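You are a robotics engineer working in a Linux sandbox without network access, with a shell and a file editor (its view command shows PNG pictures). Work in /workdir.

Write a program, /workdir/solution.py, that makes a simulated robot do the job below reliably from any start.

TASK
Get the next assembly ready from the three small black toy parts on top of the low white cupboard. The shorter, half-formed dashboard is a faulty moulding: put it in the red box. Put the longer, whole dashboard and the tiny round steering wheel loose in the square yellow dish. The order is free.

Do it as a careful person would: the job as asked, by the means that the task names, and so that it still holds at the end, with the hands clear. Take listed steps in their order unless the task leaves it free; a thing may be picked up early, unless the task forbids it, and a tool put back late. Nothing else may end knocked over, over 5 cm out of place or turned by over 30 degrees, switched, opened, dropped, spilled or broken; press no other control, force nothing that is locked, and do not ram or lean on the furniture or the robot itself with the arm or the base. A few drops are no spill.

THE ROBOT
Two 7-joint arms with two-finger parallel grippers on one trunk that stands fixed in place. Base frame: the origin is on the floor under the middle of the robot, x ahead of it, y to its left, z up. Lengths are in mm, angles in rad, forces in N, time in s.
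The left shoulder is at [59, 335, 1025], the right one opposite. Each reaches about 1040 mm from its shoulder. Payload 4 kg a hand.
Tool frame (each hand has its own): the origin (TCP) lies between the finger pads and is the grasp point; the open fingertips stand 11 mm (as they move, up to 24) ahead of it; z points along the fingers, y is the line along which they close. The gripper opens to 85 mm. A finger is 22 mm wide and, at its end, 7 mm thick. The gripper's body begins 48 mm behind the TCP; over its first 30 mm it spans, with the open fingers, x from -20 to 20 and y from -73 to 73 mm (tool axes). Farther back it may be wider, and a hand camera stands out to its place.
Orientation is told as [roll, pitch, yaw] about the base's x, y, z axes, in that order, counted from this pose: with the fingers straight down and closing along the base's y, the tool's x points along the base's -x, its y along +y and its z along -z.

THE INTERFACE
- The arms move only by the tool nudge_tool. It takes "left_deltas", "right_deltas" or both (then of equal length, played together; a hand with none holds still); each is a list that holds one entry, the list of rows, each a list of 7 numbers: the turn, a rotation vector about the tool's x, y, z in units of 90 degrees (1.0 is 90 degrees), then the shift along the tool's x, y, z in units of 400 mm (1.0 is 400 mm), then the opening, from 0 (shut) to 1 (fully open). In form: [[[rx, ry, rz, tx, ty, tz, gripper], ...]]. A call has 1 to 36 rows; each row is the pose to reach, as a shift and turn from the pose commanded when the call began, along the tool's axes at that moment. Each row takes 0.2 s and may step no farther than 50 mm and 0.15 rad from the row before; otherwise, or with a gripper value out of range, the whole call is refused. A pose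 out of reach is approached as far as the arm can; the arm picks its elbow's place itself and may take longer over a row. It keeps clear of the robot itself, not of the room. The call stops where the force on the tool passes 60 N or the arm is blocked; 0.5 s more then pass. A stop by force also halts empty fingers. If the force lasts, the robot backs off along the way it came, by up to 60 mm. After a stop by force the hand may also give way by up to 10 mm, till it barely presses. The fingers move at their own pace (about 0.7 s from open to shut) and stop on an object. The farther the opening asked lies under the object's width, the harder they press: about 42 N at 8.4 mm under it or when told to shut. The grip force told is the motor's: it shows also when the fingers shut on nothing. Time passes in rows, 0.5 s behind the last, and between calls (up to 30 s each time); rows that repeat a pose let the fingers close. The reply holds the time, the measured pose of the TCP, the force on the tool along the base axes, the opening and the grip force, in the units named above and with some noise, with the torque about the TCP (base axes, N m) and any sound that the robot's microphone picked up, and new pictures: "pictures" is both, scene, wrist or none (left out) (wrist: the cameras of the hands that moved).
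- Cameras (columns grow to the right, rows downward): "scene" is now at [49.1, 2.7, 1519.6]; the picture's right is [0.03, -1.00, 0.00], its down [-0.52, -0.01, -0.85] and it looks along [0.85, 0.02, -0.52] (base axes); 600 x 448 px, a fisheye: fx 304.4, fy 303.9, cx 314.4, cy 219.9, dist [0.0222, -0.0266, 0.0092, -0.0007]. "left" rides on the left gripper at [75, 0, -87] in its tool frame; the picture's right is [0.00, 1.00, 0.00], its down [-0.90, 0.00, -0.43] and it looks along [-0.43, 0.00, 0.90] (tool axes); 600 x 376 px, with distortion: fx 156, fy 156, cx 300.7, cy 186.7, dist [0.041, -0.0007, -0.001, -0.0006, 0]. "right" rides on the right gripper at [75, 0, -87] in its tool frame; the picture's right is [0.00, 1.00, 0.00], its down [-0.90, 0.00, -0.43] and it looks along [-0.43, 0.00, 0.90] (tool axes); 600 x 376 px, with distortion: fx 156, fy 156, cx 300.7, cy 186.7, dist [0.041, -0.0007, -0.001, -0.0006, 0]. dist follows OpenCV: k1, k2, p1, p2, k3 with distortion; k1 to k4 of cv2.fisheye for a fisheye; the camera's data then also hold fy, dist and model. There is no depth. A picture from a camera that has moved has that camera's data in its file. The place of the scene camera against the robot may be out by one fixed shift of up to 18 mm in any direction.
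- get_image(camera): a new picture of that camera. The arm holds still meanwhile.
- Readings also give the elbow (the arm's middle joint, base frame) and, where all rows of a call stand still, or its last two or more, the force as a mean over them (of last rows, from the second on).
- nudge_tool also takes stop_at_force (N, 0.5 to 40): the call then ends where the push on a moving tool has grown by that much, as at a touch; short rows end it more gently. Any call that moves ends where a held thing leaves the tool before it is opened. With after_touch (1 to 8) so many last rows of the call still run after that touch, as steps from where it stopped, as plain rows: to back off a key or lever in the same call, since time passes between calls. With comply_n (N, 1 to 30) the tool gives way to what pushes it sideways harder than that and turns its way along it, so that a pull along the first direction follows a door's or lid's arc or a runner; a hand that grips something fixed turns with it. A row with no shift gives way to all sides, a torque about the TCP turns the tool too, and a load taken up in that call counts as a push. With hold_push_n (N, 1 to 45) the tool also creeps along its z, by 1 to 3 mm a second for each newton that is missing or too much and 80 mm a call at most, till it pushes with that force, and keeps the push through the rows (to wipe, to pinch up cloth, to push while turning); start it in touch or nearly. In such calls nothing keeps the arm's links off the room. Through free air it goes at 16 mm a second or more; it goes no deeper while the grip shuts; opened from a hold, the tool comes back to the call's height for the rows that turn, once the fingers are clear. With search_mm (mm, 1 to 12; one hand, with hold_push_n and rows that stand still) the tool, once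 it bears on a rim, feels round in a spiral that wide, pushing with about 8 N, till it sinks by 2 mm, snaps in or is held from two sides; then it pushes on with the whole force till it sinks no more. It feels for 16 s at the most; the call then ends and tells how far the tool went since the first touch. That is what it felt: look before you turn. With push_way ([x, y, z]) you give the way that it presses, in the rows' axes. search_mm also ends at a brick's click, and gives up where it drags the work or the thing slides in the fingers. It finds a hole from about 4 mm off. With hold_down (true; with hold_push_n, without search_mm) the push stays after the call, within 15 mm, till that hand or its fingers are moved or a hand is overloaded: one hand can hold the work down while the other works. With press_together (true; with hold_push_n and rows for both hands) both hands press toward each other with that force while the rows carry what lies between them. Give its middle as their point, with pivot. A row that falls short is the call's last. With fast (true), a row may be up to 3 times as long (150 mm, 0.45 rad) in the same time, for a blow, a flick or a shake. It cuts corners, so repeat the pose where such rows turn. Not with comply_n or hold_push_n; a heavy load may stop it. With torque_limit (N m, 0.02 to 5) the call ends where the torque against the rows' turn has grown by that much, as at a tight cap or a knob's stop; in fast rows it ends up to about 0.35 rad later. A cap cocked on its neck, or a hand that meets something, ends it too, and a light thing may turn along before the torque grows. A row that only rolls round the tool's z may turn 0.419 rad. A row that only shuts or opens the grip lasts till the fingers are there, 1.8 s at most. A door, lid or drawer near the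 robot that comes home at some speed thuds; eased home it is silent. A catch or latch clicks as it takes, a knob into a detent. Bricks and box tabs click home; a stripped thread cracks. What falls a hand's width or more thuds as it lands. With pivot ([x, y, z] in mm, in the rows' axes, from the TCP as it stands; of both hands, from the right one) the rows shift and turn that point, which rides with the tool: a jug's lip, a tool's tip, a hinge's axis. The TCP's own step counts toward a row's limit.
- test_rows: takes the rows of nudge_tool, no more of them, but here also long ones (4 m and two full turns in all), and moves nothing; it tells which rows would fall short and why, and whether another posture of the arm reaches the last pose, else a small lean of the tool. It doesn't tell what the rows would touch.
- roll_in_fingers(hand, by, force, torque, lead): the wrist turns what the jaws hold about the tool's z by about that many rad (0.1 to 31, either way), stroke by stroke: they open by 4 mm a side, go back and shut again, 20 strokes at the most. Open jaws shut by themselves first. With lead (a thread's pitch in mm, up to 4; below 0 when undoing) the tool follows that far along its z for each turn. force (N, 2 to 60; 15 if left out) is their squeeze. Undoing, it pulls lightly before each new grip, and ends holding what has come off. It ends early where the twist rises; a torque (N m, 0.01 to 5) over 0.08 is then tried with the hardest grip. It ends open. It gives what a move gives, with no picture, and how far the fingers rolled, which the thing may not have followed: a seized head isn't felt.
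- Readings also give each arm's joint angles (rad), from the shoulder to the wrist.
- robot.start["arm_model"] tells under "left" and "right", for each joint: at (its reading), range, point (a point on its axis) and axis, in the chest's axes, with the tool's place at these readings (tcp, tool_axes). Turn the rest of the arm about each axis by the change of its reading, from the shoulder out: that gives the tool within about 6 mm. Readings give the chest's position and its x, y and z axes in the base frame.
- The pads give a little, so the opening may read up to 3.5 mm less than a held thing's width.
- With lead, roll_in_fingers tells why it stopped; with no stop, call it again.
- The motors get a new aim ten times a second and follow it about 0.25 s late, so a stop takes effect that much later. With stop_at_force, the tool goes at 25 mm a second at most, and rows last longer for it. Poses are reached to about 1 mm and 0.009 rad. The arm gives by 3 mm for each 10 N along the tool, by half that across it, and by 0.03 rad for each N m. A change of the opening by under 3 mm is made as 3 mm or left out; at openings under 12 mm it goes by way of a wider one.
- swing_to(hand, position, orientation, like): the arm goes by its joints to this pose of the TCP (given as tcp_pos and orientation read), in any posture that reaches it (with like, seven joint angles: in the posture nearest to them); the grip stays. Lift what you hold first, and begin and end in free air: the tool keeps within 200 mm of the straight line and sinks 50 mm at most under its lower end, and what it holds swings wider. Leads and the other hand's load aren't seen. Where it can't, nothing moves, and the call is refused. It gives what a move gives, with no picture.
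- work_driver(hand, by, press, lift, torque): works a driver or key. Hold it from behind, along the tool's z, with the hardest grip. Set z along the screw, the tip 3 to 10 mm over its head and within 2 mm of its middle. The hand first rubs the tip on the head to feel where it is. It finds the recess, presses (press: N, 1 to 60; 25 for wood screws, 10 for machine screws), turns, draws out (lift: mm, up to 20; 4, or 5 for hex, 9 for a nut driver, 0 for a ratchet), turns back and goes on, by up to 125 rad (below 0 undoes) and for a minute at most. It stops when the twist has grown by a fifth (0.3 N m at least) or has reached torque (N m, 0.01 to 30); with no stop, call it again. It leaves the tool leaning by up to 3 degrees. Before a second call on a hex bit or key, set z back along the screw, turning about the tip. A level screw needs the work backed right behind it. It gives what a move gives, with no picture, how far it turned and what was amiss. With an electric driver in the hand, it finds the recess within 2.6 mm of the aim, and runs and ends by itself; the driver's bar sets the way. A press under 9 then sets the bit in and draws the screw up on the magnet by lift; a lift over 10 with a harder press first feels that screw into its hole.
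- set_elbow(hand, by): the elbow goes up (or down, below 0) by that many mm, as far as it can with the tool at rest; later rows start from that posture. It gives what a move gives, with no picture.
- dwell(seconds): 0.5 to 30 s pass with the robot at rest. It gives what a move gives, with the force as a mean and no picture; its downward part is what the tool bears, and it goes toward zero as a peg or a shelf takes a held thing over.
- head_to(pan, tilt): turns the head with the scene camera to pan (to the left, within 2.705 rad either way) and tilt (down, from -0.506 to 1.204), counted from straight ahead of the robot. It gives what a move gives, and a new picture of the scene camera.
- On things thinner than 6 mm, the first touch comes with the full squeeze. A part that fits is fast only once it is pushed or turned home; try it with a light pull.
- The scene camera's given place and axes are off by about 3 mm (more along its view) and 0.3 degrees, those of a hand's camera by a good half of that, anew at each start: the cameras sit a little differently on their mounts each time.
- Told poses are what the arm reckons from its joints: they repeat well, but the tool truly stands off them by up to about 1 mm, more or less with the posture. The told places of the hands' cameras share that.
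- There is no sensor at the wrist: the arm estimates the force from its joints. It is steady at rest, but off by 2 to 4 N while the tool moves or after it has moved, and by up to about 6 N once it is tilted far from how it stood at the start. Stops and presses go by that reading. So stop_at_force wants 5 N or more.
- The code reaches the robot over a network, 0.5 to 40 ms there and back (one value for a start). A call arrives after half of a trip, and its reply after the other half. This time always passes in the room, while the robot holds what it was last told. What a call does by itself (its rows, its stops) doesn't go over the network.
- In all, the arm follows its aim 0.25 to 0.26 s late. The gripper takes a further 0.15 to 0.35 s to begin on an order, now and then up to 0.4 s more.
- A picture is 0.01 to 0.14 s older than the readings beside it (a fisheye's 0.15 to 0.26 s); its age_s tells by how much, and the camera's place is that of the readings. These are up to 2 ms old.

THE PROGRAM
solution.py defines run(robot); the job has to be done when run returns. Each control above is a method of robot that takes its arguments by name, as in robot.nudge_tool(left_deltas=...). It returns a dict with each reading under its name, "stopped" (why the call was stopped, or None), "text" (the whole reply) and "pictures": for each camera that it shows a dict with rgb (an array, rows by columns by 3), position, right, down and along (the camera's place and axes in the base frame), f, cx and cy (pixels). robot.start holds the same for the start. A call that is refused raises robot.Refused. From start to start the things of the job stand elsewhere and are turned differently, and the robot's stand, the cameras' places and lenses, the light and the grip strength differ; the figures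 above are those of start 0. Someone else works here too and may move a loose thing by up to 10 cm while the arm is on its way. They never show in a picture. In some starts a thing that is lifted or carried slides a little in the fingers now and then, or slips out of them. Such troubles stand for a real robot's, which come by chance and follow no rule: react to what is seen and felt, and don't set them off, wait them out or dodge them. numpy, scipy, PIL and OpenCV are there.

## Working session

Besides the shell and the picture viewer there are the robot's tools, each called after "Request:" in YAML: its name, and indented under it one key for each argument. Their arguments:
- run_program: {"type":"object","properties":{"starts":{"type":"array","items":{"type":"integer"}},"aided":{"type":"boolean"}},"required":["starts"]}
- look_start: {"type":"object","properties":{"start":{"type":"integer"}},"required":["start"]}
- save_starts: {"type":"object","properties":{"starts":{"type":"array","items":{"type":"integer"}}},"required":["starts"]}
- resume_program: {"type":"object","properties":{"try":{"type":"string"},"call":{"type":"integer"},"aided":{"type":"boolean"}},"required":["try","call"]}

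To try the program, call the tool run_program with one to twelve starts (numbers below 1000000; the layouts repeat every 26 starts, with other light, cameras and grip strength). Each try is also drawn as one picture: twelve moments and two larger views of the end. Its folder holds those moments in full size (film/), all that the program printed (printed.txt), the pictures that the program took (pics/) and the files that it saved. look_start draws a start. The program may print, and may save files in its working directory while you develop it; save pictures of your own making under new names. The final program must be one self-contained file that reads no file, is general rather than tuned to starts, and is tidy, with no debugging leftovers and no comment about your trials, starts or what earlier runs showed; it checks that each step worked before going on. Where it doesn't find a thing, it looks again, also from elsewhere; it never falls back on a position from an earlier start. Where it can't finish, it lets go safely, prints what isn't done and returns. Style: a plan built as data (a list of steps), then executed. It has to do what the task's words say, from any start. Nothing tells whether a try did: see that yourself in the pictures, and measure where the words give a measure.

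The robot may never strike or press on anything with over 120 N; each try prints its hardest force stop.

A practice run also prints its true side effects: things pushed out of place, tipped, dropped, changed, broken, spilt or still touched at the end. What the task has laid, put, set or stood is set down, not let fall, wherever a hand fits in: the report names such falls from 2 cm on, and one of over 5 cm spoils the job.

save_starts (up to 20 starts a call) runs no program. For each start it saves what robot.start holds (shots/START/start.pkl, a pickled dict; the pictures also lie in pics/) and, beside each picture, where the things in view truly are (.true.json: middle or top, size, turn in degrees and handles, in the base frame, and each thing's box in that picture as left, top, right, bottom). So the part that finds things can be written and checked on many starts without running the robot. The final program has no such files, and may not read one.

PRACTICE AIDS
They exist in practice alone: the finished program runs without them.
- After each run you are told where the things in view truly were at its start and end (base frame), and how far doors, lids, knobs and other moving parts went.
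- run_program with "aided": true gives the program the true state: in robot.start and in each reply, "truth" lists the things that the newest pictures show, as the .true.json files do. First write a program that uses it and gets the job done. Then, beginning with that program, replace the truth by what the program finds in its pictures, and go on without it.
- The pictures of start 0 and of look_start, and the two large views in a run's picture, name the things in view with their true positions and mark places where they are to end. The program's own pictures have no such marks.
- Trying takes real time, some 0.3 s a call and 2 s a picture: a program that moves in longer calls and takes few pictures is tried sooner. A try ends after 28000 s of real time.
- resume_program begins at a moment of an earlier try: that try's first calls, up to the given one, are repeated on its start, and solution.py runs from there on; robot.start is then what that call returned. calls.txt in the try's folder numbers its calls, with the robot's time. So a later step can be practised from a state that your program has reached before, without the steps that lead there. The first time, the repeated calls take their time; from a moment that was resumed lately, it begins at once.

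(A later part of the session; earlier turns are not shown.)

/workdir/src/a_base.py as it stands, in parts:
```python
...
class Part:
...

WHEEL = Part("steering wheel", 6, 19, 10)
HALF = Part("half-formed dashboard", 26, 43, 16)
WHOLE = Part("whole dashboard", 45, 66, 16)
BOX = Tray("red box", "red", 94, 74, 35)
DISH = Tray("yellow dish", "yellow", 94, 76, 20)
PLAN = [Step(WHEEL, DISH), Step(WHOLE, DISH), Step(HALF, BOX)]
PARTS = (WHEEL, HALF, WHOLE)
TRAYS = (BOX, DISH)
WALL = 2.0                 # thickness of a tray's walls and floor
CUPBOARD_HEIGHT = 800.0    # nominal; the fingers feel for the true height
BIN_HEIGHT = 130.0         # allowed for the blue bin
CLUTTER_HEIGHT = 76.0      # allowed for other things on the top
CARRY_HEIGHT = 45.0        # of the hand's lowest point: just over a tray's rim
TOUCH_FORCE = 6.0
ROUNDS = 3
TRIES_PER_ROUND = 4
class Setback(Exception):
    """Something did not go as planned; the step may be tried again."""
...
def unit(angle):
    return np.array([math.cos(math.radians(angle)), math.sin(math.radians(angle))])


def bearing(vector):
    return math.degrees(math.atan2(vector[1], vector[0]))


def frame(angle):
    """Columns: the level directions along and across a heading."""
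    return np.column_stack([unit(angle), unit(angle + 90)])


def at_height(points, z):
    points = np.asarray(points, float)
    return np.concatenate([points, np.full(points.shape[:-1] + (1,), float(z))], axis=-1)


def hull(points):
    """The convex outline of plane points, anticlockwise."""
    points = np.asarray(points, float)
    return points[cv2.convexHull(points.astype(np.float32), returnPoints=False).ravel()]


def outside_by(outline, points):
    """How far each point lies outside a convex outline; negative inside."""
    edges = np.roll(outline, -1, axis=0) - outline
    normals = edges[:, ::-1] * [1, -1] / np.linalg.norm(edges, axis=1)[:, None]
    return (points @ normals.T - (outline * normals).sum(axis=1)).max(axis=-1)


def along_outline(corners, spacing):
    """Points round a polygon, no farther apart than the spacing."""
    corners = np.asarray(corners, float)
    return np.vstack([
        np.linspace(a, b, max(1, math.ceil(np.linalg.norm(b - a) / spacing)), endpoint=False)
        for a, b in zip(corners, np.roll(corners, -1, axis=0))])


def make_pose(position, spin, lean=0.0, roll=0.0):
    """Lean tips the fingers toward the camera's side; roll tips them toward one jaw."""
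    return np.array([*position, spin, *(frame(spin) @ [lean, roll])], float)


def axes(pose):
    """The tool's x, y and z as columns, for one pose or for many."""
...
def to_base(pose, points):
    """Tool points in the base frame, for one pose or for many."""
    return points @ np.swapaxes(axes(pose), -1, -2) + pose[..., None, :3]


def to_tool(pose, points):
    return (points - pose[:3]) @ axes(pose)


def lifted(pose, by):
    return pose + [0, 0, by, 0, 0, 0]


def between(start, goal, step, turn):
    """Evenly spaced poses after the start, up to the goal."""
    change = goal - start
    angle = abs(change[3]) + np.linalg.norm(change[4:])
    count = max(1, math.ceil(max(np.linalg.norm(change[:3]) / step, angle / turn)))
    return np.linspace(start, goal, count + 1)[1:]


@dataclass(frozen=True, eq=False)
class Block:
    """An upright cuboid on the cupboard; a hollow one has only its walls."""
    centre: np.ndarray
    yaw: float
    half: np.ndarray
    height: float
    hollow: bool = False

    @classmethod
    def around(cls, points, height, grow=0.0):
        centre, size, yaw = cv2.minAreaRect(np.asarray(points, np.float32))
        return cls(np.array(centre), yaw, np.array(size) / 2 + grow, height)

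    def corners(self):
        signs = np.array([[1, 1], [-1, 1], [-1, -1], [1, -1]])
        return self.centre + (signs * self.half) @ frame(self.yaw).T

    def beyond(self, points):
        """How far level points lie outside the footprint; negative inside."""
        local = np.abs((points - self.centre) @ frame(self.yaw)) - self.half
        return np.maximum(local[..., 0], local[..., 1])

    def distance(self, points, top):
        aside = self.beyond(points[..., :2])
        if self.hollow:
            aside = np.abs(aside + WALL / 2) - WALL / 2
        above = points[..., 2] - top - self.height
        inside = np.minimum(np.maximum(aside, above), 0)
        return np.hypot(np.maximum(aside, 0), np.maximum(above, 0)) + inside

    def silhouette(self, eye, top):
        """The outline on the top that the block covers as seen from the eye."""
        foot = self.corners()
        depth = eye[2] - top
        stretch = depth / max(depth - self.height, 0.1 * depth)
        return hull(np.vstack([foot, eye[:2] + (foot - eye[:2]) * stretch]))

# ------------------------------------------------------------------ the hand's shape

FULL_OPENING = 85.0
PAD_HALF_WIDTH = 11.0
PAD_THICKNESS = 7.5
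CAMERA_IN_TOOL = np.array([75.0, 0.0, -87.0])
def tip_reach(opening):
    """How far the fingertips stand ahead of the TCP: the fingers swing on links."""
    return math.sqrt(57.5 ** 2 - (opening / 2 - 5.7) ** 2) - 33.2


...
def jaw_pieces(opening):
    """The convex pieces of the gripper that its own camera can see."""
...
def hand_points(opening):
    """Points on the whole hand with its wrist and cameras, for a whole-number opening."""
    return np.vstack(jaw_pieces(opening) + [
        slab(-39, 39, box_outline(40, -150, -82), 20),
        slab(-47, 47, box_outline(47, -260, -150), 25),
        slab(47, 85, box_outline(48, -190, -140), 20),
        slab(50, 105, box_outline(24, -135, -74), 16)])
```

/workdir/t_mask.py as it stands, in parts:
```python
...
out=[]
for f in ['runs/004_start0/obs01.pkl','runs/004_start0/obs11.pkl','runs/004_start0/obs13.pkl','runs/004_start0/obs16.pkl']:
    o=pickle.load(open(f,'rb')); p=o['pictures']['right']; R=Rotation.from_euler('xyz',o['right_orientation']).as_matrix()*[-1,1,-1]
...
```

View /workdir/view/a.png

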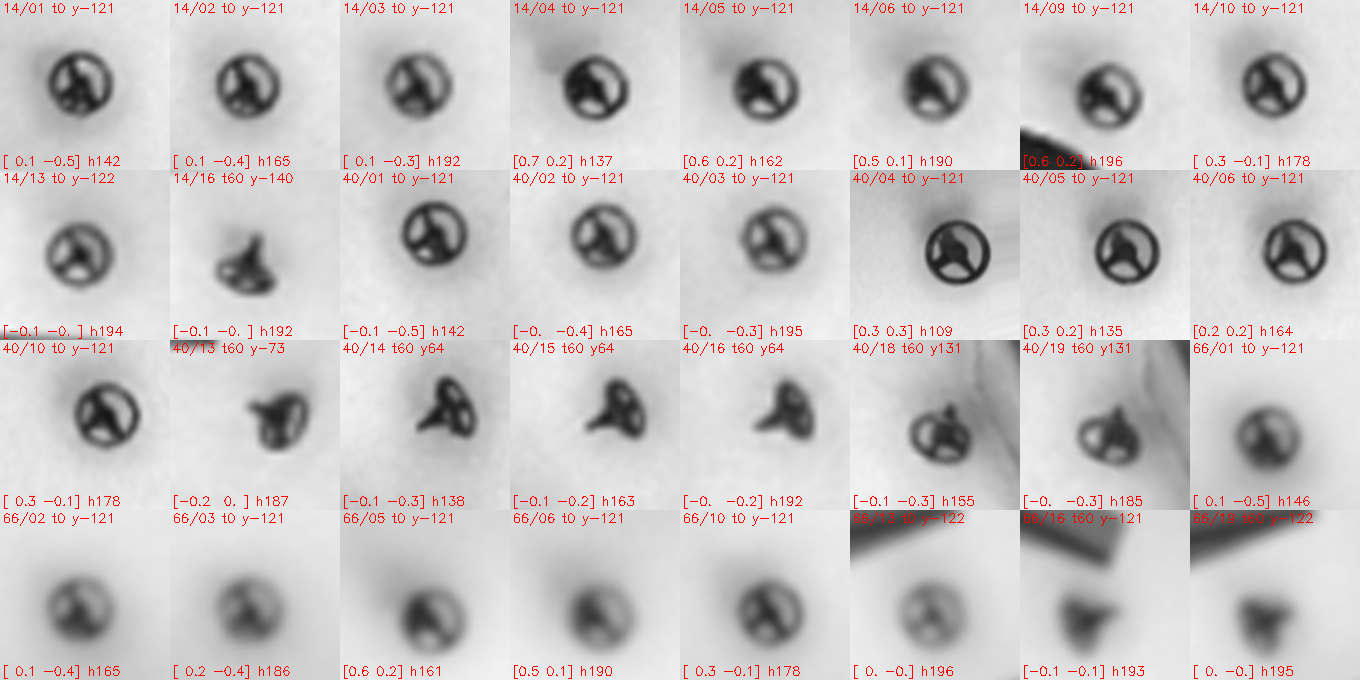

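```bash
cd /workdir && python3 - <<'E'
s=open('src/a_base.py').read()
old=s[s.index('@dataclass(frozen=True, eq=False)\nclass Block'):s.index('# ------------------------------------------------------------------ the hand')]
new='''@dataclass(frozen=True, eq=False)
class Block:
    """An upright cuboid on the cupboard."""
    centre: np.ndarray
    yaw: float
    half: np.ndarray
    height: float

    @classmethod
    def around(cls, points, height, grow=0.0):
        centre, size, yaw = cv2.minAreaRect(np.asarray(points, np.float32))
        return cls(np.array(centre), yaw, np.array(size) / 2 + grow, height)

    def shrunk(self, by):
        return replace(self, half=self.half - by)

    def corners(self):
        signs = np.array([[1, 1], [-1, 1], [-1, -1], [1, -1]])
        return self.centre + (signs * self.half) @ frame(self.yaw).T

    def beyond(self, points):
        """How far level points lie outside the footprint; negative inside."""
        local = np.abs((points - self.centre) @ frame(self.yaw)) - self.half
        return np.maximum(local[..., 0], local[..., 1])

    def distance(self, points, top, within=False):
        """How far points are from the block or, from within, from its walls."""
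        aside = self.beyond(points[..., :2])
        if within:
            aside = -aside - WALL
        above = points[..., 2] - top - self.height
        inside = np.minimum(np.maximum(aside, above), 0)
        return np.hypot(np.maximum(aside, 0), np.maximum(above, 0)) + inside


'''
s=s.replace(old,new)
s=s.replace('WHEEL = Part("steering wheel", 6, 19, 10)','WHEEL = Part("steering wheel", 4, 19, 10)')
s=s.replace('''def between(start''','''def turn_between(start, goal):
    return abs(goal[3] - start[3]) + np.linalg.norm(goal[4:] - start[4:])


def between(start''').replace('''    change = goal - start
    angle = abs(change[3]) + np.linalg.norm(change[4:])
    count = max(1, math.ceil(max(np.linalg.norm(change[:3]) / step, angle / turn)))
''','''    length = np.linalg.norm(goal[:3] - start[:3])
    count = max(1, math.ceil(max(length / step, turn_between(start, goal) / turn)))
''')
open('src/a_base.py','w').write(s)
E
cat > src/b_vision.py <<'E'


# ------------------------------------------------------------------ pictures

VIEW_HEIGHT = 6.0   # pictures are redrawn onto a plane this far over the top


def disc(radius):
    return cv2.getStructuringElement(cv2.MORPH_ELLIPSE, (2 * radius + 1, 2 * radius + 1))


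def grown(mask, radius):
    return cv2.dilate(mask.astype(np.uint8), disc(radius)) > 0


def opened(mask, radius):
    return cv2.morphologyEx(mask.astype(np.uint8), cv2.MORPH_OPEN, disc(radius)) > 0


def regions(mask, least):
    """The connected regions of a mask with at least so many cells, largest first."""
    _, labels, stats, _ = cv2.connectedComponentsWithStats(mask.astype(np.uint8))
    areas = stats[:, cv2.CC_STAT_AREA]
    return [labels == k for k in np.argsort(-areas) if k > 0 and areas[k] >= least]


class Picture:
    """A camera picture, with the given convex solids marked as being in the way."""

    def __init__(self, data, solids=()):
        self.data = data
        self.eye = np.asarray(data["position"], float)
        self.rgb = np.asarray(data["rgb"], np.float32)
        hidden = np.zeros(self.rgb.shape[:2], np.uint8)
        for solid in solids:
            pixels = np.round(self.project(solid)).astype(np.int32)
            cv2.fillConvexPoly(hidden, cv2.convexHull(pixels), 1)
        self.free = ~grown(hidden, 2)

    def project(self, points):
        data, k = self.data, self.data["dist"]
        rays = points - self.eye
        x, y, z = (rays @ np.asarray(data[axis]) for axis in ("right", "down", "along"))
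        if data["model"] == "fisheye":
            radius = np.maximum(np.hypot(x, y), 1e-6)
            angle = np.arctan2(radius, z)
            scale = angle * np.polyval([k[3], k[2], k[1], k[0], 1], angle ** 2) / radius
            u, v = x * scale, y * scale
        else:
            a, b = np.clip(np.stack([x, y]) / np.maximum(z, 1e-3), -4, 4)
            r2 = a * a + b * b
            scale = np.polyval([k[4], k[1], k[0], 1], r2)
            u = a * scale + 2 * k[2] * a * b + k[3] * (r2 + 2 * a * a)
            v = b * scale + k[2] * (r2 + 2 * b * b) + 2 * k[3] * a * b
        return np.stack([data["cx"] + data["f"] * u, data["cy"] + data["fy"] * v], axis=-1)


class PlanView:
    """A picture redrawn onto a level plane, in colours relative to the white top."""

    def __init__(self, picture, low, high, top, step=1.0):
        self.eye, self.top, self.step = picture.eye, top, step
        self.depth = self.eye[2] - top - VIEW_HEIGHT
        self.xy = np.stack(np.meshgrid(np.arange(low[0], high[0], step),
                                       np.arange(low[1], high[1], step)), axis=-1)
        pixels = picture.project(at_height(self.xy, top + VIEW_HEIGHT)).astype(np.float32)
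        rgb = cv2.remap(picture.rgb, pixels, None, cv2.INTER_CUBIC,
                        borderMode=cv2.BORDER_REPLICATE)
        self.seen = cv2.remap(picture.free.astype(np.uint8), pixels, None, cv2.INTER_NEAREST) > 0
        white = np.ones(3)
        if self.seen.any():
            shown = rgb[self.seen]
            paleness = shown.min(axis=1)
            white = np.median(shown[paleness >= np.percentile(paleness, 75)], axis=0)
        rgb = cv2.GaussianBlur(rgb / np.maximum(white, 1).astype(np.float32), (0, 0), 0.6)
        self.red, self.green, self.blue = cv2.split(rgb)

    def slope(self, place):
        """How far the line of sight to a place runs sideways for each mm that it falls."""
        return (place - self.eye[:2]) / self.depth

    def vagueness(self, place):
        """Grows with the camera's distance and slant."""
        return self.depth * (1 + 2 * np.linalg.norm(self.slope(place)))

    def apparent(self, points, height):
        """Where level points at this height over the top show in the view."""
        distance = max(self.eye[2] - self.top - height, 0.1 * self.depth)
        return self.eye[:2] + (points - self.eye[:2]) * self.depth / distance

    def silhouette(self, block):
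        return hull(np.vstack([self.apparent(block.corners(), z) for z in (0, block.height)]))

    def covered_by(self, outline):
        mask = np.zeros(self.seen.shape, np.uint8)
        cells = np.round((outline - self.xy[0, 0]) / self.step).astype(np.int32)
        return cv2.fillConvexPoly(mask, cells, 1) > 0

    def floor_of(self, tray):
        """The part of a tray's floor that its walls do not hide."""
        inner = tray.shrunk(WALL + 2).corners()
        return (self.covered_by(self.apparent(inner, WALL))
                & self.covered_by(self.apparent(inner, tray.height)))

    def coloured(self, colour):
        r, g, b = self.red, self.green, self.blue
        if colour == "red":
            mask = (r - g > 0.15) & (r - g > 0.6 * (r - b))
        elif colour == "yellow":
            mask = (g - b > 0.14) & (r - b > 0.18) & (g > 0.6 * r)
        elif colour == "blue":
            mask = (b - r > 0.17) & (b > 1.6 * r)
        else:
            mask = (np.minimum(r, b) > 0.68) & (np.abs(g - r) < 0.08) & (np.abs(g - b) < 0.08)
        return mask & self.seen

    def tray_coloured(self):
        return (self.coloured("red") | self.coloured("yellow")) & (self.blue < 0.55 * self.red)


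def find_cupboard(picture, top):
    """The rough outline of the white top round the trays, from the head's picture."""
    view = PlanView(picture, (400, -750), (1200, 600), top, step=3.0)
    trays = grown(opened(view.tray_coloured(), 2), 6)
    tops = regions(opened(view.coloured("white"), 3), 8000)
    if not tops or not trays.any():
        return None
    return Block.around(view.xy[max(tops, key=lambda region: (trays & region).sum())], 0.0)


def map_top(views):
    """The top's outline, and blocks round whatever hides it in all the views."""
    xy = views[0].xy
    bare = np.any([opened(view.coloured("white"), 3) for view in views], axis=0)
    tops = regions(opened(bare, 5), 60000)
    if not tops:
        return None, []
    outline = Block.around(xy[tops[0]], 0.0)
    seen = np.any([view.seen for view in views], axis=0)
    blue = np.any([view.coloured("blue") for view in views], axis=0)
    trays = np.any([opened(view.tray_coloured(), 4) for view in views], axis=0)
    taken = opened(seen & ~bare & ~grown(trays, 6) & (outline.beyond(xy) < -8), 6)
    return outline, [
        Block.around(xy[region], BIN_HEIGHT if blue[region].mean() > 0.5 else CLUTTER_HEIGHT, 4.0)
        for region in regions(taken, 2000)]


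def tray_patch(view, tray):
    """The largest patch of a tray's colour together with its loose pieces, or None."""
    deep = view.tray_coloured()
    pieces = [piece for piece in regions(opened(view.coloured(tray.colour), 1), 120)
              if deep[piece].mean() > 0.4]
    if not pieces:
        return None
    middle = view.xy[pieces[0]].mean(axis=0)
    return np.any([piece for piece in pieces
                   if np.linalg.norm(view.xy[piece].mean(axis=0) - middle) < 110], axis=0)


def fit_tray(view, tray, patch, earlier):
    """Fit the tray's known shape to the edge of its patch; None if too little shows."""
    border = patch & grown(~patch, 1)
    outline = hull(view.xy[border])
    edge = view.xy[border & ~grown(~view.seen, 3)]
    edge = edge[outside_by(outline, edge) > -2.0][::2]
    if len(edge) < 45:
        return None

    def block(guess):
        return Block(guess[:2], guess[2], np.array([tray.length, tray.width]) / 2, tray.height)

    def misfit(guess):
        return outside_by(view.silhouette(block(guess)), edge)

    def cost(fit):
        turned = earlier is not None and abs(math.sin(math.radians(fit.x[2] - earlier.yaw))) > 0.5
        return fit.cost / len(edge) + 0.3 * turned

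    middle = outline.mean(axis=0)
    middle = middle - view.slope(middle) * (tray.height / 2 - VIEW_HEIGHT)
    guesses = [np.append(middle, yaw) for yaw in (0.0, 45.0, 90.0, 135.0)]
    if earlier is not None:
        guesses.append(np.append(earlier.centre, earlier.yaw))
    best = min((least_squares(misfit, guess, loss="soft_l1", max_nfev=40) for guess in guesses),
               key=cost)
    close = np.abs(best.fun) < 2.5
    if close.mean() < 0.75 or np.linalg.svd(best.jac[close], compute_uv=False)[-1] < 1.5:
        return None
    return block(best.x)


@dataclass(frozen=True, eq=False)
class Sighting:
    """A part as seen from above.

    Back is the heading of a dashboard's straight wall or of a tipped wheel's stem,
    and None for a wheel that lies level.
    """
    part: Part
    centre: np.ndarray
    cells: np.ndarray
    back: object


def straight_side(cells):
    """The heading toward the side along which the shape is fullest."""
    headings = np.arange(0.0, 360.0, 2.0)
    reach = cells @ np.array([unit(heading) for heading in headings]).T
    depth = np.percentile(reach, 98, axis=0) - reach
    return headings[np.argmax(np.clip(1 - depth / 7.0, 0, 1).sum(axis=0))]


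def draw_wheel(heading, tilt, slope):
    """The wheel's darkness in cells of 0.25 mm round the middle of its ring."""
    turn = Rotation.from_euler("yz", [-tilt, heading], degrees=True)
    drawing = np.zeros((97, 97), np.float32)

    def cells(points):
        points = turn.apply(points)
        return np.round(48 + 4 * (points[:, :2] + points[:, 2:] * slope)).astype(np.int32)

    ring = cells(at_height([5 * unit(angle) for angle in range(0, 360, 15)], 0))
    cv2.fillConvexPoly(drawing, ring, 0.4)
    cv2.polylines(drawing, [ring], True, 1.0, 4)
    for length, thickness in ((3, 14), (8, 7)):
        cv2.polylines(drawing, [cells([[0, 0, 0], [0, 0, -length]])], False, 1.0, thickness)
    return drawing


def fit_wheel(view, darkness, cells):
    """Match drawings of the wheel, level and tipped, to a dark speck; None if none fits."""
    centre = cells.mean(axis=0)
    slope = view.slope(centre)
    patch = cv2.getRectSubPix(darkness, (33, 33), tuple(centre - view.xy[0, 0]))
    patch = cv2.resize(patch, (66, 66), interpolation=cv2.INTER_CUBIC)
    stances = [(None, 0, 8.0)] + [(heading, 60, 5.0) for heading in range(0, 360, 15)]
    matches = []
    for (heading, tilt, ring_height), blur in itertools.product(stances, (3.5, 6.0)):
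        drawing = cv2.GaussianBlur(draw_wheel(heading or 0, tilt, slope), (0, 0), blur)[::2, ::2]
        _, score, _, corner = cv2.minMaxLoc(cv2.matchTemplate(patch, drawing, cv2.TM_CCOEFF_NORMED))
        place = centre + (np.array(corner) - 8.5) / 2 - slope * (ring_height - VIEW_HEIGHT)
        matches.append((score, Sighting(WHEEL, place, cells, heading)))
    score, sighting = max(matches, key=lambda match: match[0])
    return sighting if score > 0.7 else None


def darkness_on(view, ground):
    """How much darker each cell of the ground is than the ground near it."""
    kernel = np.ones((45, 45), np.uint8)
    bright = cv2.dilate(view.red * ground, kernel)
    background = cv2.erode(np.where(ground, bright, np.float32(2)), kernel)
    return (1 - view.red / np.maximum(background, 0.05)) * ground


def find_parts(view, ground, tinted):
    """The parts that show on a piece of ground: the white top, or a tray's tinted floor."""
    ground = ground & view.seen
    if ground.sum() < 400:
        return []
    darkness = darkness_on(view, ground)
    dark = darkness > 0.22
    if tinted:
        tint = (view.red - view.blue) / (view.red + view.blue + 0.05)
        dark &= tint < 0.85 * np.percentile(tint[ground], 60)
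    found = []
    for blob in regions(dark, 20):
        peak = np.percentile(darkness[blob], 95)
        body = blob & (darkness > 0.55 * peak)
        rim = grown(body, 2) & ~body
        if peak < 0.35 or not view.seen[rim].all() or ground[rim].mean() < 0.7:
            continue
        cells = view.xy[body]
        centre = cells.mean(axis=0)
        slope = view.slope(centre)
        back = straight_side(cells)
        width, length = np.ptp(cells @ frame(back), axis=0) + 1
        length -= 7 * abs(slope @ unit(back + 90))
        part = next((part for part in PARTS if part.shortest <= length <= part.longest), None)
        if part is None or not 6 <= width <= 48 or np.linalg.norm(slope) > 1.3:
            continue
        if part is WHEEL:
            found.append(fit_wheel(view, darkness, cells))
        elif peak > 0.5 and len(cells) > 7 * length:
            found.append(Sighting(part, centre, cells, back))
    return [sighting for sighting in found if sighting is not None]
E
cat > src/c_world.py <<'E'


# ------------------------------------------------------------------ the map

LEAST_GAP = 2.5
EASY_GAP = 9.0
SHARP = 450.0   # views less vague than this are trusted over older ones


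def crowding(gap):
    """The cost of passing something this close."""
    return np.where(gap < LEAST_GAP, np.inf, (np.maximum(EASY_GAP - gap, 0) / 2.5) ** 2)


class World:
    """What is known of the cupboard's top and of the things on it."""

    def __init__(self, outline):
        self.top = CUPBOARD_HEIGHT
        self.outline = outline
        self.clutter = []
        self.things = {}       # a Block for each tray, a Sighting for each part
        self.vagueness = {}
        self.last_place = {}

    def view_of(self, picture):
        corners = self.outline.corners()
        return PlanView(picture, corners.min(axis=0) - 80, corners.max(axis=0) + 80, self.top)

    def lay_out(self, views):
        """Map the top, and fence off the room beyond its two ends."""
        outline, clutter = map_top(views)
        if outline is None:
            raise Setback("the cupboard's top does not show in the hand's pictures")
        sideways = frame(outline.yaw)[:, np.argmax(outline.half)]
        fences = [Block(outline.centre + end * (outline.half.max() + 175) * sideways,
                        bearing(sideways), np.array([100.0, outline.half.min()]), 1000.0)
                  for end in (-1, 1)]
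        self.outline, self.clutter, self.fences = outline, clutter, fences

    def take_in(self, view):
        """Bring the map up to date with a view; tell which things it shows."""
        shown = set()
        bare = self.outline.beyond(view.xy) < -10
        for block in self.clutter:
            bare &= ~view.covered_by(view.silhouette(block))
        grounds = []
        for tray in TRAYS:
            patch = tray_patch(view, tray)
            if patch is None:
                continue
            bare &= ~grown(view.covered_by(hull(view.xy[patch])), 3)
            block = fit_tray(view, tray, patch, self.things.get(tray))
            if block is not None and self.outline.beyond(block.centre) < 0:
                self.record(tray, block, view)
                shown.add(tray)
                grounds.append(view.floor_of(block))
        sightings = find_parts(view, bare, False)
        for floor in grounds:
            sightings += find_parts(view, floor, True)
        ground = np.any([bare] + grounds, axis=0) & view.seen
        for part in PARTS:
            sighting = self.recognise(part, sightings, view, ground)
            if sighting is not None:
                self.record(part, sighting, view)
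                shown.add(part)
        return shown

    def recognise(self, part, sightings, view, ground):
        """The sighting that is this part. It counts as moved only if its place shows bare."""
        alike = [sighting for sighting in sightings if sighting.part is part]
        known = self.things.get(part)
        if known is not None:
            near = [sighting for sighting in sightings
                    if np.linalg.norm(sighting.centre - known.centre) < 8 + sighting.part.longest / 4]
            same = [sighting for sighting in near if sighting.part is part]
            if same:
                return min(same, key=lambda sighting: np.linalg.norm(sighting.centre - known.centre))
            place = view.covered_by(hull(known.cells))
            if near or view.vagueness(known.centre) > SHARP or ground[place].mean() < 0.9:
                return None
            del self.things[part]
        return min(alike, key=lambda sighting: view.vagueness(sighting.centre), default=None)

    def record(self, thing, finding, view):
        known, vagueness = self.things.get(thing), view.vagueness(finding.centre)
        if (known is None or vagueness < max(SHARP, self.vagueness[thing])
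                or np.linalg.norm(finding.centre - known.centre) > 25):
            self.things[thing] = finding
            self.vagueness[thing] = vagueness
            self.last_place[thing] = finding.centre

    def tray_at(self, place):
        return next((tray for tray in TRAYS
                     if tray in self.things and self.things[tray].beyond(place) < 0), None)

    def floor_at(self, place):
        return self.top + (WALL if self.tray_at(place) else 0.0)

    def is_done(self, step):
        sighting = self.things.get(step.part)
        return (sighting is not None and self.tray_at(sighting.centre) is step.tray
                and self.things[step.tray].beyond(sighting.cells).max() < 2)

    def gap(self, points, ignore=None, inside=None):
        """The least distance from the points to anything; roughly known things count double."""
        gaps = [block.distance(points, self.top).min() / 2 for block in self.clutter + self.fences]
        for thing, finding in self.things.items():
            if thing in TRAYS:
                gaps.append(finding.distance(points, self.top, within=thing is inside).min())
            elif thing is not ignore:
                block = Block.around(finding.cells, thing.height)
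                gaps.append(block.distance(points, self.floor_at(block.centre)).min())
        return min(gaps, default=math.inf)

    def spots(self, spacing, margin):
        """Places spread over the top, away from its edges and from the clutter."""
        steps = [np.linspace(margin - half, half - margin, math.ceil(2 * (half - margin) / spacing) + 1)
                 for half in self.outline.half]
        places = self.outline.centre + np.array(list(itertools.product(*steps))) @ frame(self.outline.yaw).T
        return [place for place in places if all(block.beyond(place) > 15 for block in self.clutter)]

    def free_spots(self):
        """Places where a part or the fingers have plenty of room."""
        return [place for place in self.spots(40, 70) if self.gap(at_height([place], self.top)) > 45]
E
sed -i 's/        self.clutter = \[\]/        self.clutter = []\n        self.fences = []/' src/c_world.py
cat > t_vis.py <<'E'
import pickle,cv2,numpy as np,sys,glob,time
exec(''.join(open(f'src/{n}.py').read() for n in ('a_base','b_vision','c_world')))
def pic(o,h='right'):
    R=Rotation.from_euler('xyz',o[h+'_orientation']).as_matrix()*[-1,1,-1]
    return Picture(o['pictures'][h],[pc@R.T+o[h+'_tcp_pos'] for pc in jaw_pieces(round(o[h+'_grip_width']))])
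NAMES={WHEEL:'toy steering wheel',HALF:'half-moulded toy dashboard',WHOLE:'bare toy dashboard',BOX:'red reject box',DISH:'yellow weighing dish'}
if __name__=='__main__':
  _fp=find_parts
  def find_parts(v,g,t):
    r=_fp(v,g,t); ALL.extend(r); return r
  for s in (8,12,19,25):
    O=[pickle.load(open(f,'rb')) for f in sorted(glob.glob(f'runs/009_start{s}/obs*.pkl'))]
    T={t['name']:t for o in O for t in o['truth']}
    w=World(find_cupboard(Picture(pickle.load(open(f'runs/009_start{s}/scene.pkl','rb'))['pictures']['scene']),800))
    V=[w.view_of(pic(o)) for o in O]; w.lay_out(V[:4]); print(s)
    for i,v in enumerate(V):
        ALL=[]; t0=time.time(); sh=w.take_in(v); line=f'  {i} {time.time()-t0:.1f}s '+''.join(t.colour[0] for t in TRAYS if t in sh)
        for p in ALL:
            e=p.centre-T[NAMES[p.part]]['centre'][:2]
            line+=f" | {p.part.name[:4]} {e.round().astype(int) if np.linalg.norm(e)<12 else '??'+str(p.centre.round())} {p.back}"
        print(line)
  for s in (14,40,66):
    line=''
    for f in sorted(glob.glob(f'runs/007_start{s}/obs*.pkl')):
        o=pickle.load(open(f,'rb'))
        for t in o['truth']:
            if t['name'].startswith('toy st') and t['centre'][2]<812:
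                for h in o['pictures']:
                    if h=='scene': continue
                    c=np.array(t['centre'][:2]); v=PlanView(pic(o,h),c-100,c+100,800)
                    if v.depth>205 or np.linalg.norm(v.slope(c))>0.7 or not v.seen[100,100]: continue
                    r=[p for p in _fp(v,v.seen,False) if p.part is WHEEL and np.linalg.norm(p.centre-c)<10]
                    line+=f" {f[-6:-4]}:t{t['tilt']} "+(f"{r[0].back} {(r[0].centre-c).round(1)}" if r else 'none')
    print(s,line)
E
python3 t_vis.py
```

```text
8
  0 0.2s ry | whol [7 0] 2.0 | half [5 3] 94.0 | stee [ 3 -2] None
  1 0.2s ry | whol [ 7 -1] 2.0 | half [4 2] 90.0 | stee [ 2 -4] None | stee ??[ 781. -104.] 330
  2 0.1s r | stee [ 1 -3] None
  3 0.1s ry | half [3 4] 90.0
  4 0.2s ry | whol [ 6 -1] 358.0 | half [5 2] 92.0 | stee [ 2 -3] None
  5 0.2s ry | half [3 2] 90.0
  6 0.2s ry | whol [6 0] 0.0 | half [4 3] 96.0 | stee [ 2 -2] None
  7 0.2s ry | half [3 5] 90.0 | stee [ 0 -1] None
  8 0.1s ry | whol [ 6 -2] 0.0 | half [4 2] 90.0
12
  0 0.1s ry | whol [ 3 -2] 0.0 | half [-1 -2] 98.0 | stee [ 0 -9] None
  1 0.1s ry | whol [3 3] 2.0 | half [-2  4] 90.0 | stee [-1 -6] None
  2 0.2s ry | half [1 3] 94.0 | stee [ 2 -5] None
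  3 0.1s  | half [3 0] 90.0 | stee [ 3 -7] None
  4 0.2s ry | whol [4 6] 0.0 | half [-2  8] 86.0 | stee [ 0 -4] None
  5 0.2s ry | half [2 1] 92.0 | stee [ 2 -7] None
  6 0.1s r | whol [ 5 -1] 0.0 | half [-1  0] 90.0
  7 0.1s r | half [2 0] 90.0
  8 0.2s ry | half [-1  6] 86.0 | stee [ 0 -5] None
19
  0 0.1s y | whol [6 2] 2.0 | half [3 4] 94.0 | stee [3 0] None
  1 0.1s ry | whol [6 4] 0.0 | half [2 6] 86.0 | stee [3 0] None
  2 0.2s ry | half [2 7] 86.0 | stee [2 1] None | stee ??[720.  54.] None
  3 0.1s ry | half [4 6] 90.0 | stee [3 0] None
  4 0.1s ry | half [4 7] 88.0 | stee [3 0] None
  5 0.1s ry | half [3 5] 92.0 | stee [2 1] None
  6 0.2s ry | whol [6 4] 0.0 | half [2 5] 94.0 | stee [3 0] None
  7 0.1s ry | half [4 6] 90.0 | stee [3 1] None
  8 0.2s ry | whol [5 5] 358.0 | half [1 8] 86.0 | stee [1 1] None
25
  0 0.1s y | whol [8 3] 2.0 | half [3 4] 96.0 | stee [ 3 -1] None
  1 0.2s ry | whol [7 6] 0.0 | half [2 8] 90.0 | stee [2 1] None
  2 0.2s ry | stee [3 1] None | stee ??[674. 220.] 105
  3 0.1s ry | half [4 4] 92.0 | stee [ 3 -1] None
  4 0.2s ry | half [3 6] 94.0 | stee [3 0] None
  5 0.1s ry | half [4 5] 90.0 | stee [2 0] None
  6 0.2s ry | whol [6 3] 0.0 | half [1 4] 90.0 | stee [ 2 -1] None
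  7 0.1s r | half [2 7] 270.0 | stee [ 3 -2] None
  8 0.1s ry | half ??[734. -57.] 22.0 | half ??[671. 209.] 176.0
14  01:t0 None [-1.5  0.9] 02:t0 None [-1.6  1. ] 03:t0 None [-1.6  0.8] 04:t0 None [-1.8 -0.1] 05:t0 None [-1.7  0.3] 06:t0 None [-1.6  0. ] 09:t0 none 10:t0 None [-1.5  0.1] 11:t1 none 13:t0 None [-0.7 -0.5] 14:t4 none 16:t60 285 [-1.5  3.3]
40  01:t0 None [ 1.8 -2.9] 02:t0 None [ 1.6 -2.4] 03:t0 None [ 1.5 -2.1] 04:t0 none 05:t0 None [ 2.8 -1.6] 06:t0 None [ 2.7 -1.1] 10:t0 None [ 3.  -1.9] 11:t4 none 13:t60 195 [ 5.1 -1.3] 14:t60 165 [ 5.1 -3.3] 15:t60 165 [ 5.2 -3.2] 16:t60 165 [ 5.1 -2.8] 18:t60 None [2.5 1.7] 19:t60 270 [1.9 2. ]
66  01:t0 None [-1.9  3.7] 02:t0 None [-1.3  3.7] 03:t0 None [-1.5  3.5] 05:t0 None [-0.4  3.7] 06:t0 None [-0.9  3.3] 10:t0 None [-0.4  3.1] 11:t3 none 13:t0 None [-0.3  3.3] 14:t1 none 16:t60 225 [-3.1  5.2] 17:t59 none 19:t60 225 [-1.5  5.2]
```

```bash
cd /workdir && python3 - <<'E'
from t_vis import *
tiles=[]
for run,i in (('009_start8',3),('009_start12',3),('009_start19',3),('009_start25',3),('007_start40',5),('007_start66',5),('007_start14',5),('004_start0',6)):
    o=pickle.load(open(f'runs/{run}/obs{i:02d}.pkl','rb')); h=[k for k in o['pictures'] if k!='scene'][0]
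    p=o['pictures'][h]; P=Picture(p); w=o[h+'_grip_width']
    R=Rotation.from_euler('xyz',o[h+'_orientation']).as_matrix()*[-1,1,-1]
    x0,y0,k=255,185,5
    im=cv2.resize(p['rgb'][y0:y0+60,x0:x0+90,::-1],None,fx=k,fy=k,interpolation=cv2.INTER_CUBIC)
    t=tip_reach(w)
    for s in (1,-1):
        pts=np.array([[11,s*w/2,t-30],[11,s*w/2,t],[11,s*(w/2+7.5),t],[11,s*(w/2+7.5),t-9],[11,s*(w/2+7.5),t],[11,s*w/2,t],[-11,s*w/2,t],[-11,s*w/2,t-20]])
        uv=(P.project(pts@R.T+o[h+'_tcp_pos'])-[x0,y0]+0.5)*k-0.5
        cv2.polylines(im,[uv.round().astype(np.int32)],False,(0,0,255),1)
    cv2.putText(im,f'{run} {h} w{w} f{p["f"]:.0f}',(3,14),0,.5,(0,0,255),1)
    tiles.append(im)
cv2.imwrite('view/a.png',np.vstack([np.hstack(tiles[:3]),np.hstack(tiles[3:6]),np.hstack(tiles[6:]+[tiles[0]*0])]))
E
```

```text
(no output)
```

View /workdir/view/a.png

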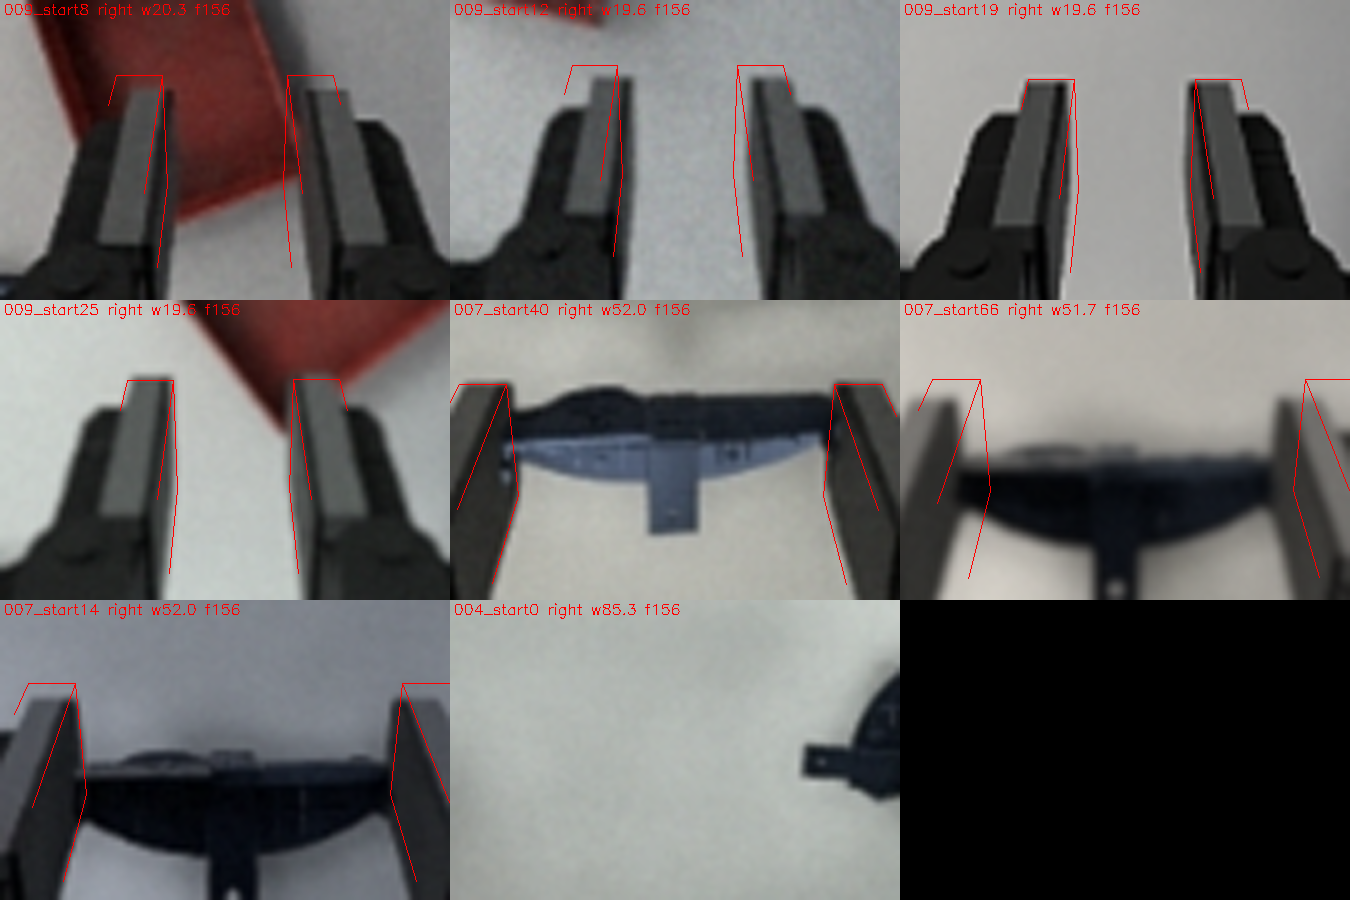

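```bash
cd /workdir && python3 - <<'E'
s=open('src/b_vision.py').read()
s=s.replace('''    def __init__(self, data, solids=()):
        self.data = data
        self.eye = np.asarray(data["position"], float)
''','''    def __init__(self, data, solids=(), mount_error=0.0):
        self.data = data
        self.eye = np.asarray(data["position"], float) + mount_error
''')
s=s.replace('''class PlanView:''','''def find_mount_error(pictures, pose, opening):
    """How far a hand camera sits off its told place, in tool axes, by where the fingertips show.

    The pose is that of the last picture; the others help to give a bright backdrop.
    """
    grey = np.max([picture.rgb.mean(axis=2) for picture in pictures], axis=0)
    grey = cv2.GaussianBlur(grey, (0, 0), 1.0)
    edges = np.hypot(*np.gradient(grey))
    x, gap, tip = PAD_HALF_WIDTH, opening / 2, tip_reach(opening)
    corners = [(x, gap + PAD_THICKNESS, tip - 8), (x, gap + PAD_THICKNESS, tip), (x, gap, tip),
               (-x, gap, tip), (-x, gap, tip - 14)]
    finger = np.vstack([np.linspace(a, b, 8) for a, b in zip(corners, corners[1:])])
    outline = np.vstack([finger, finger * [1, -1, 1]])
    error = np.zeros(3)
    for step in (1.0, 0.2):
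        tried = error + step * np.array(list(itertools.product(range(-8, 9), repeat=3)))
        pixels = pictures[-1].project(to_base(pose, outline - tried[:, None]))
        match = cv2.remap(edges, pixels.astype(np.float32), None, cv2.INTER_CUBIC).mean(axis=1)
        error = tried[np.argmax(match * (1 - (tried ** 2).sum(axis=1) / 2000))]
    return error


class PlanView:''')
open('src/b_vision.py','w').write(s)
E
cat > src/d_arm.py <<'E'


# ------------------------------------------------------------------ the arms

ROWS_PER_CALL = 20
ROW_TURN = 7.5
HELD_WIDTH = 0.6   # jaws that were told to shut read more than this on a part


class Arm:
    """One arm: where it is, where it reaches, and the calls that move it."""

    def __init__(self, robot, hand):
        self.robot, self.hand = robot, hand
        self.side = 1 if hand == "left" else -1
        model = robot.start["arm_model"][hand]
        joints = np.array(model["point"])
        shoulder = np.append(joints[0, :2], joints[1, 2])
        self.shoulder = robot.start["chest position"] + shoulder @ np.array(robot.start["chest axes"])
        self.upper_arm, self.forearm, self.hand_length = np.linalg.norm(
            np.diff([shoulder, joints[3], joints[5], model["tcp"]], axis=0), axis=1)
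        self.rest = make_pose([330, 390 * self.side, 1050], 0)
        self.pose = make_pose([0, 0, 0], -180 * self.side)
        self.opening = FULL_OPENING
        self.mount_error = np.zeros(3)
        self.load = None
        self.note(robot.start)

    def note(self, reply):
        """Take the pose and the width of the jaws from a reply."""
        turn = Rotation.from_euler("xyz", reply[self.hand + "_orientation"])
        fingers = turn.apply([0, 0, -1])
        angle = math.degrees(math.acos(min(-fingers[2], 1.0)))
        tilt = angle * unit(bearing(fingers))
        upright = Rotation.from_rotvec([-tilt[1], tilt[0], 0], degrees=True) * turn
        spun = (bearing(upright.apply([-1, 0, 0])) - self.pose[3] + 180) % 360 - 180
        self.pose = np.array([*reply[self.hand + "_tcp_pos"], self.pose[3] + spun, *tilt])
        self.width = reply[self.hand + "_grip_width"]

    def move(self, goal, opening=None, step=40.0, settle=1, **options):
        """Go straight to a pose; tell whether nothing stopped the arm on the way."""
        if opening is not None:
            self.opening = opening
        poses = np.vstack([between(self.pose, goal, step, ROW_TURN)] + [goal] * settle)
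        for part in np.array_split(poses, math.ceil(len(poses) / ROWS_PER_CALL)):
            tool = axes(self.pose)
            rows = np.column_stack([
                Rotation.from_matrix(tool.T @ axes(part)).as_rotvec(degrees=True) / 90,
                (part[:, :3] - self.pose[:3]) @ tool / 400,
                np.full(len(part), self.opening / FULL_OPENING)])
            try:
                reply = self.robot.nudge_tool(**{self.hand + "_deltas": [rows.tolist()]}, **options)
            except self.robot.Refused as refusal:
                raise Setback(f"a move was refused: {refusal}") from refusal
            self.note(reply)
            if reply["stopped"]:
                return False
        return True

    def set_jaws(self, opening):
        self.move(self.pose, opening, settle=6)

    def is_at(self, goal):
        return np.linalg.norm(self.pose[:3] - goal[:3]) < 3 and turn_between(self.pose, goal) < 4

    def holds(self):
        return self.load is not None and self.width > HELD_WIDTH

    def body(self):
        """Points on the hand and on what it holds, in the tool frame."""
        hand = hand_points(round(np.clip(self.width, 0, FULL_OPENING)))
        return hand if self.load is None else np.vstack([hand, self.load.points])

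    def snapshot(self):
        return self.robot.get_image(camera=self.hand)["pictures"][self.hand]

    def picture(self, data, pose):
        """A hand picture, with the camera's place put right and the hand itself masked."""
        solids = list(jaw_pieces(round(np.clip(self.width, 0, FULL_OPENING))))
        if self.load is not None:
            solids.append(self.load.points)
        return Picture(data, [to_base(pose, solid) for solid in solids], axes(pose) @ self.mount_error)

    def heading_to(self, place):
        return bearing(place - self.shoulder[:2])

    def strain(self, poses):
        """The cost of each pose for the joints; endless where it is out of reach."""
        fingers = axes(poses)[..., 2]
        to_wrist = poses[..., :3] - self.hand_length * fingers - self.shoulder
        stretch = np.linalg.norm(to_wrist, axis=-1)
        spare = self.upper_arm + self.forearm - stretch
        twist = np.abs(poses[..., 3] - np.degrees(np.arctan2(to_wrist[..., 1], to_wrist[..., 0])))
        along = to_wrist / stretch[..., None]
        elbow_way = np.array([0, 0.35 * self.side, 1.0])
        elbow_way = elbow_way - along * (along @ elbow_way)[..., None]
        elbow_way /= np.linalg.norm(elbow_way, axis=-1, keepdims=True)
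        cosine = np.clip((stretch ** 2 + self.forearm ** 2 - self.upper_arm ** 2)
                         / (2 * stretch * self.forearm), -1, 1)[..., None]
        forearm = cosine * along - np.sqrt(1 - cosine ** 2) * elbow_way
        bend = np.degrees(np.arccos(np.clip((forearm * fingers).sum(axis=-1), -1, 1)))
        cost = ((np.maximum(40 - spare, 0) / 15) ** 2 + (twist / 70) ** 2
                + (np.maximum(22 - bend, 0) / 7) ** 2)
        return np.where((spare < 13) | (stretch < 340) | (twist > 125) | (bend > 108), np.inf, cost)
E
cat > src/e_plan.py <<'E'


# ------------------------------------------------------------------ choosing poses

RELEASE_GAP = 9.0   # the jaws open by this much to let go


@dataclass(frozen=True, eq=False)
class Grasp:
    """One way to take a part: where the pads meet it, and along which heading they close."""
    place: np.ndarray
    heading: float
    opening: float
    width: float
    clearance: float
    contact_height: float
    cost: float


@dataclass(frozen=True, eq=False)
class Load:
    """A held part: points on it in the tool frame, those of its underside first."""
    part: Part
    points: np.ndarray
    width: float
    lean: float

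    @classmethod
    def gripped(cls, sighting, floor, pose, width):
        """The part as the jaws will hold it: shutting drags its back against one pad."""
        rim = along_outline(cv2.approxPolyDP(hull(sighting.cells).astype(np.float32), 1, True)[:, 0], 5)
        points = to_tool(pose, np.vstack([at_height(rim, floor + z) for z in (0, sighting.part.height)]))
        sign = 1 if sighting.back is None or unit(sighting.back) @ axes(pose)[:2, 1] > 0 else -1
        points[:, 1] += sign * (width / 2 + 1.5 - (sign * points[:, 1]).max())
        return cls(sighting.part, points, width, pose[4:] @ unit(pose[3]))


def grasps_for(sighting):
    """The wheel is taken across its ring, a dashboard by its ends or across its wall."""
    if sighting.part is WHEEL and sighting.back is None:
        return [Grasp(sighting.centre, heading, 24, 11, 2.0, 7, 0) for heading in range(0, 360, 15)]
    if sighting.part is WHEEL:
        return [Grasp(sighting.centre, sighting.back + side + skew, 24, 11, 1.5, 5, (skew / 8) ** 2)
                for side in (-90, 90) for skew in (-15, 0, 15)]
    turn = frame(sighting.back)
    local = sighting.cells @ turn
    low, high = local.min(axis=0), local.max(axis=0)
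    (depth, length), middle = high - low, (low + high) / 2
    tab = local[local[:, 0] < low[0] + 6, 1].mean()
    ends = turn @ [high[0] - 5, middle[1]]
    if sighting.part is WHOLE:
        across, width, clearance = turn @ [middle[0], tab], depth - 2, 2.0
    else:
        across, width, clearance = turn @ [middle[0], (middle[1] + tab) / 2], 3.5, 3.5
    return ([Grasp(ends, sighting.back + side, min(length + 15, FULL_OPENING), length - 2, 2.5, 8, 0)
             for side in (-90, 90)]
            + [Grasp(across, sighting.back + side + skew, depth + 14, width, clearance, 8,
                     1.5 + (skew / 8) ** 2)
               for side in (0, 180) for skew in (-10, 0, 10)])


def grasp_pose(grasp, spin, lean, floor):
    """The pose whose leaning pads cover the part, their lowest corners just off the floor."""
    slant = math.radians(max(lean, 0.1))
    height = grasp.contact_height - grasp.clearance
    behind = -height * math.tan(slant)
    ahead = min(height / math.tan(slant), 2 * PAD_HALF_WIDTH / math.cos(slant) + behind)
    corner = at_height(grasp.place - unit(spin) * (behind + ahead) / 2, floor + grasp.clearance)
    pose = make_pose(corner, spin, lean)
    pose[:3] -= axes(pose) @ [-PAD_HALF_WIDTH, 0, tip_reach(grasp.width)]
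    return pose


def cheapest(costs, surcharge, most=300):
    """The least cost plus surcharge and its index; surcharges are reckoned only as needed."""
    least, best = math.inf, None
    for index in np.argsort(costs)[:most]:
        if costs[index] >= least:
            break
        total = costs[index] + surcharge(index)
        if total < least:
            least, best = total, index
    return least, best


def hover_over(pose, body, top):
    """The pose straight above from which the hand can go across at carrying height."""
    return lifted(pose, max(top + CARRY_HEIGHT - to_base(pose, body)[:, 2].min(), 0))


class Planner:
    """Chooses viewpoints, grips, releases and routes by reach and by clearance."""

    def __init__(self, world):
        self.world = world
        self.failures = []

    def distrust(self, poses):
        """The cost of being like a pose in which something went wrong."""
        cost = np.zeros(len(poses))
        for failed in self.failures:
            cost += 4 * np.exp(-(((poses - failed) / [40, 40, 40, 15, 10, 10]) ** 2).sum(axis=1))
        return cost

    def viewpoint(self, arms, place, distance, current=None):
        """An arm and a pose from which its camera looks down on a place."""
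        world, target = self.world, at_height(place, self.world.top)
        options, costs = [], []
        for arm, turn, lean, aim in itertools.product(arms, range(-75, 76, 25), range(5, 56, 5), (8, 16)):
            pose = make_pose(target, arm.heading_to(place) + turn, lean)
            sight = np.array([-math.sin(math.radians(aim)), 0, math.cos(math.radians(aim))])
            pose[:3] -= axes(pose) @ (CAMERA_IN_TOOL + distance * sight)
            options.append((arm, pose))
            costs.append(((lean - aim) / 10) ** 2 + arm.strain(pose) + 2 * (arm is not current))

        def surcharge(index):
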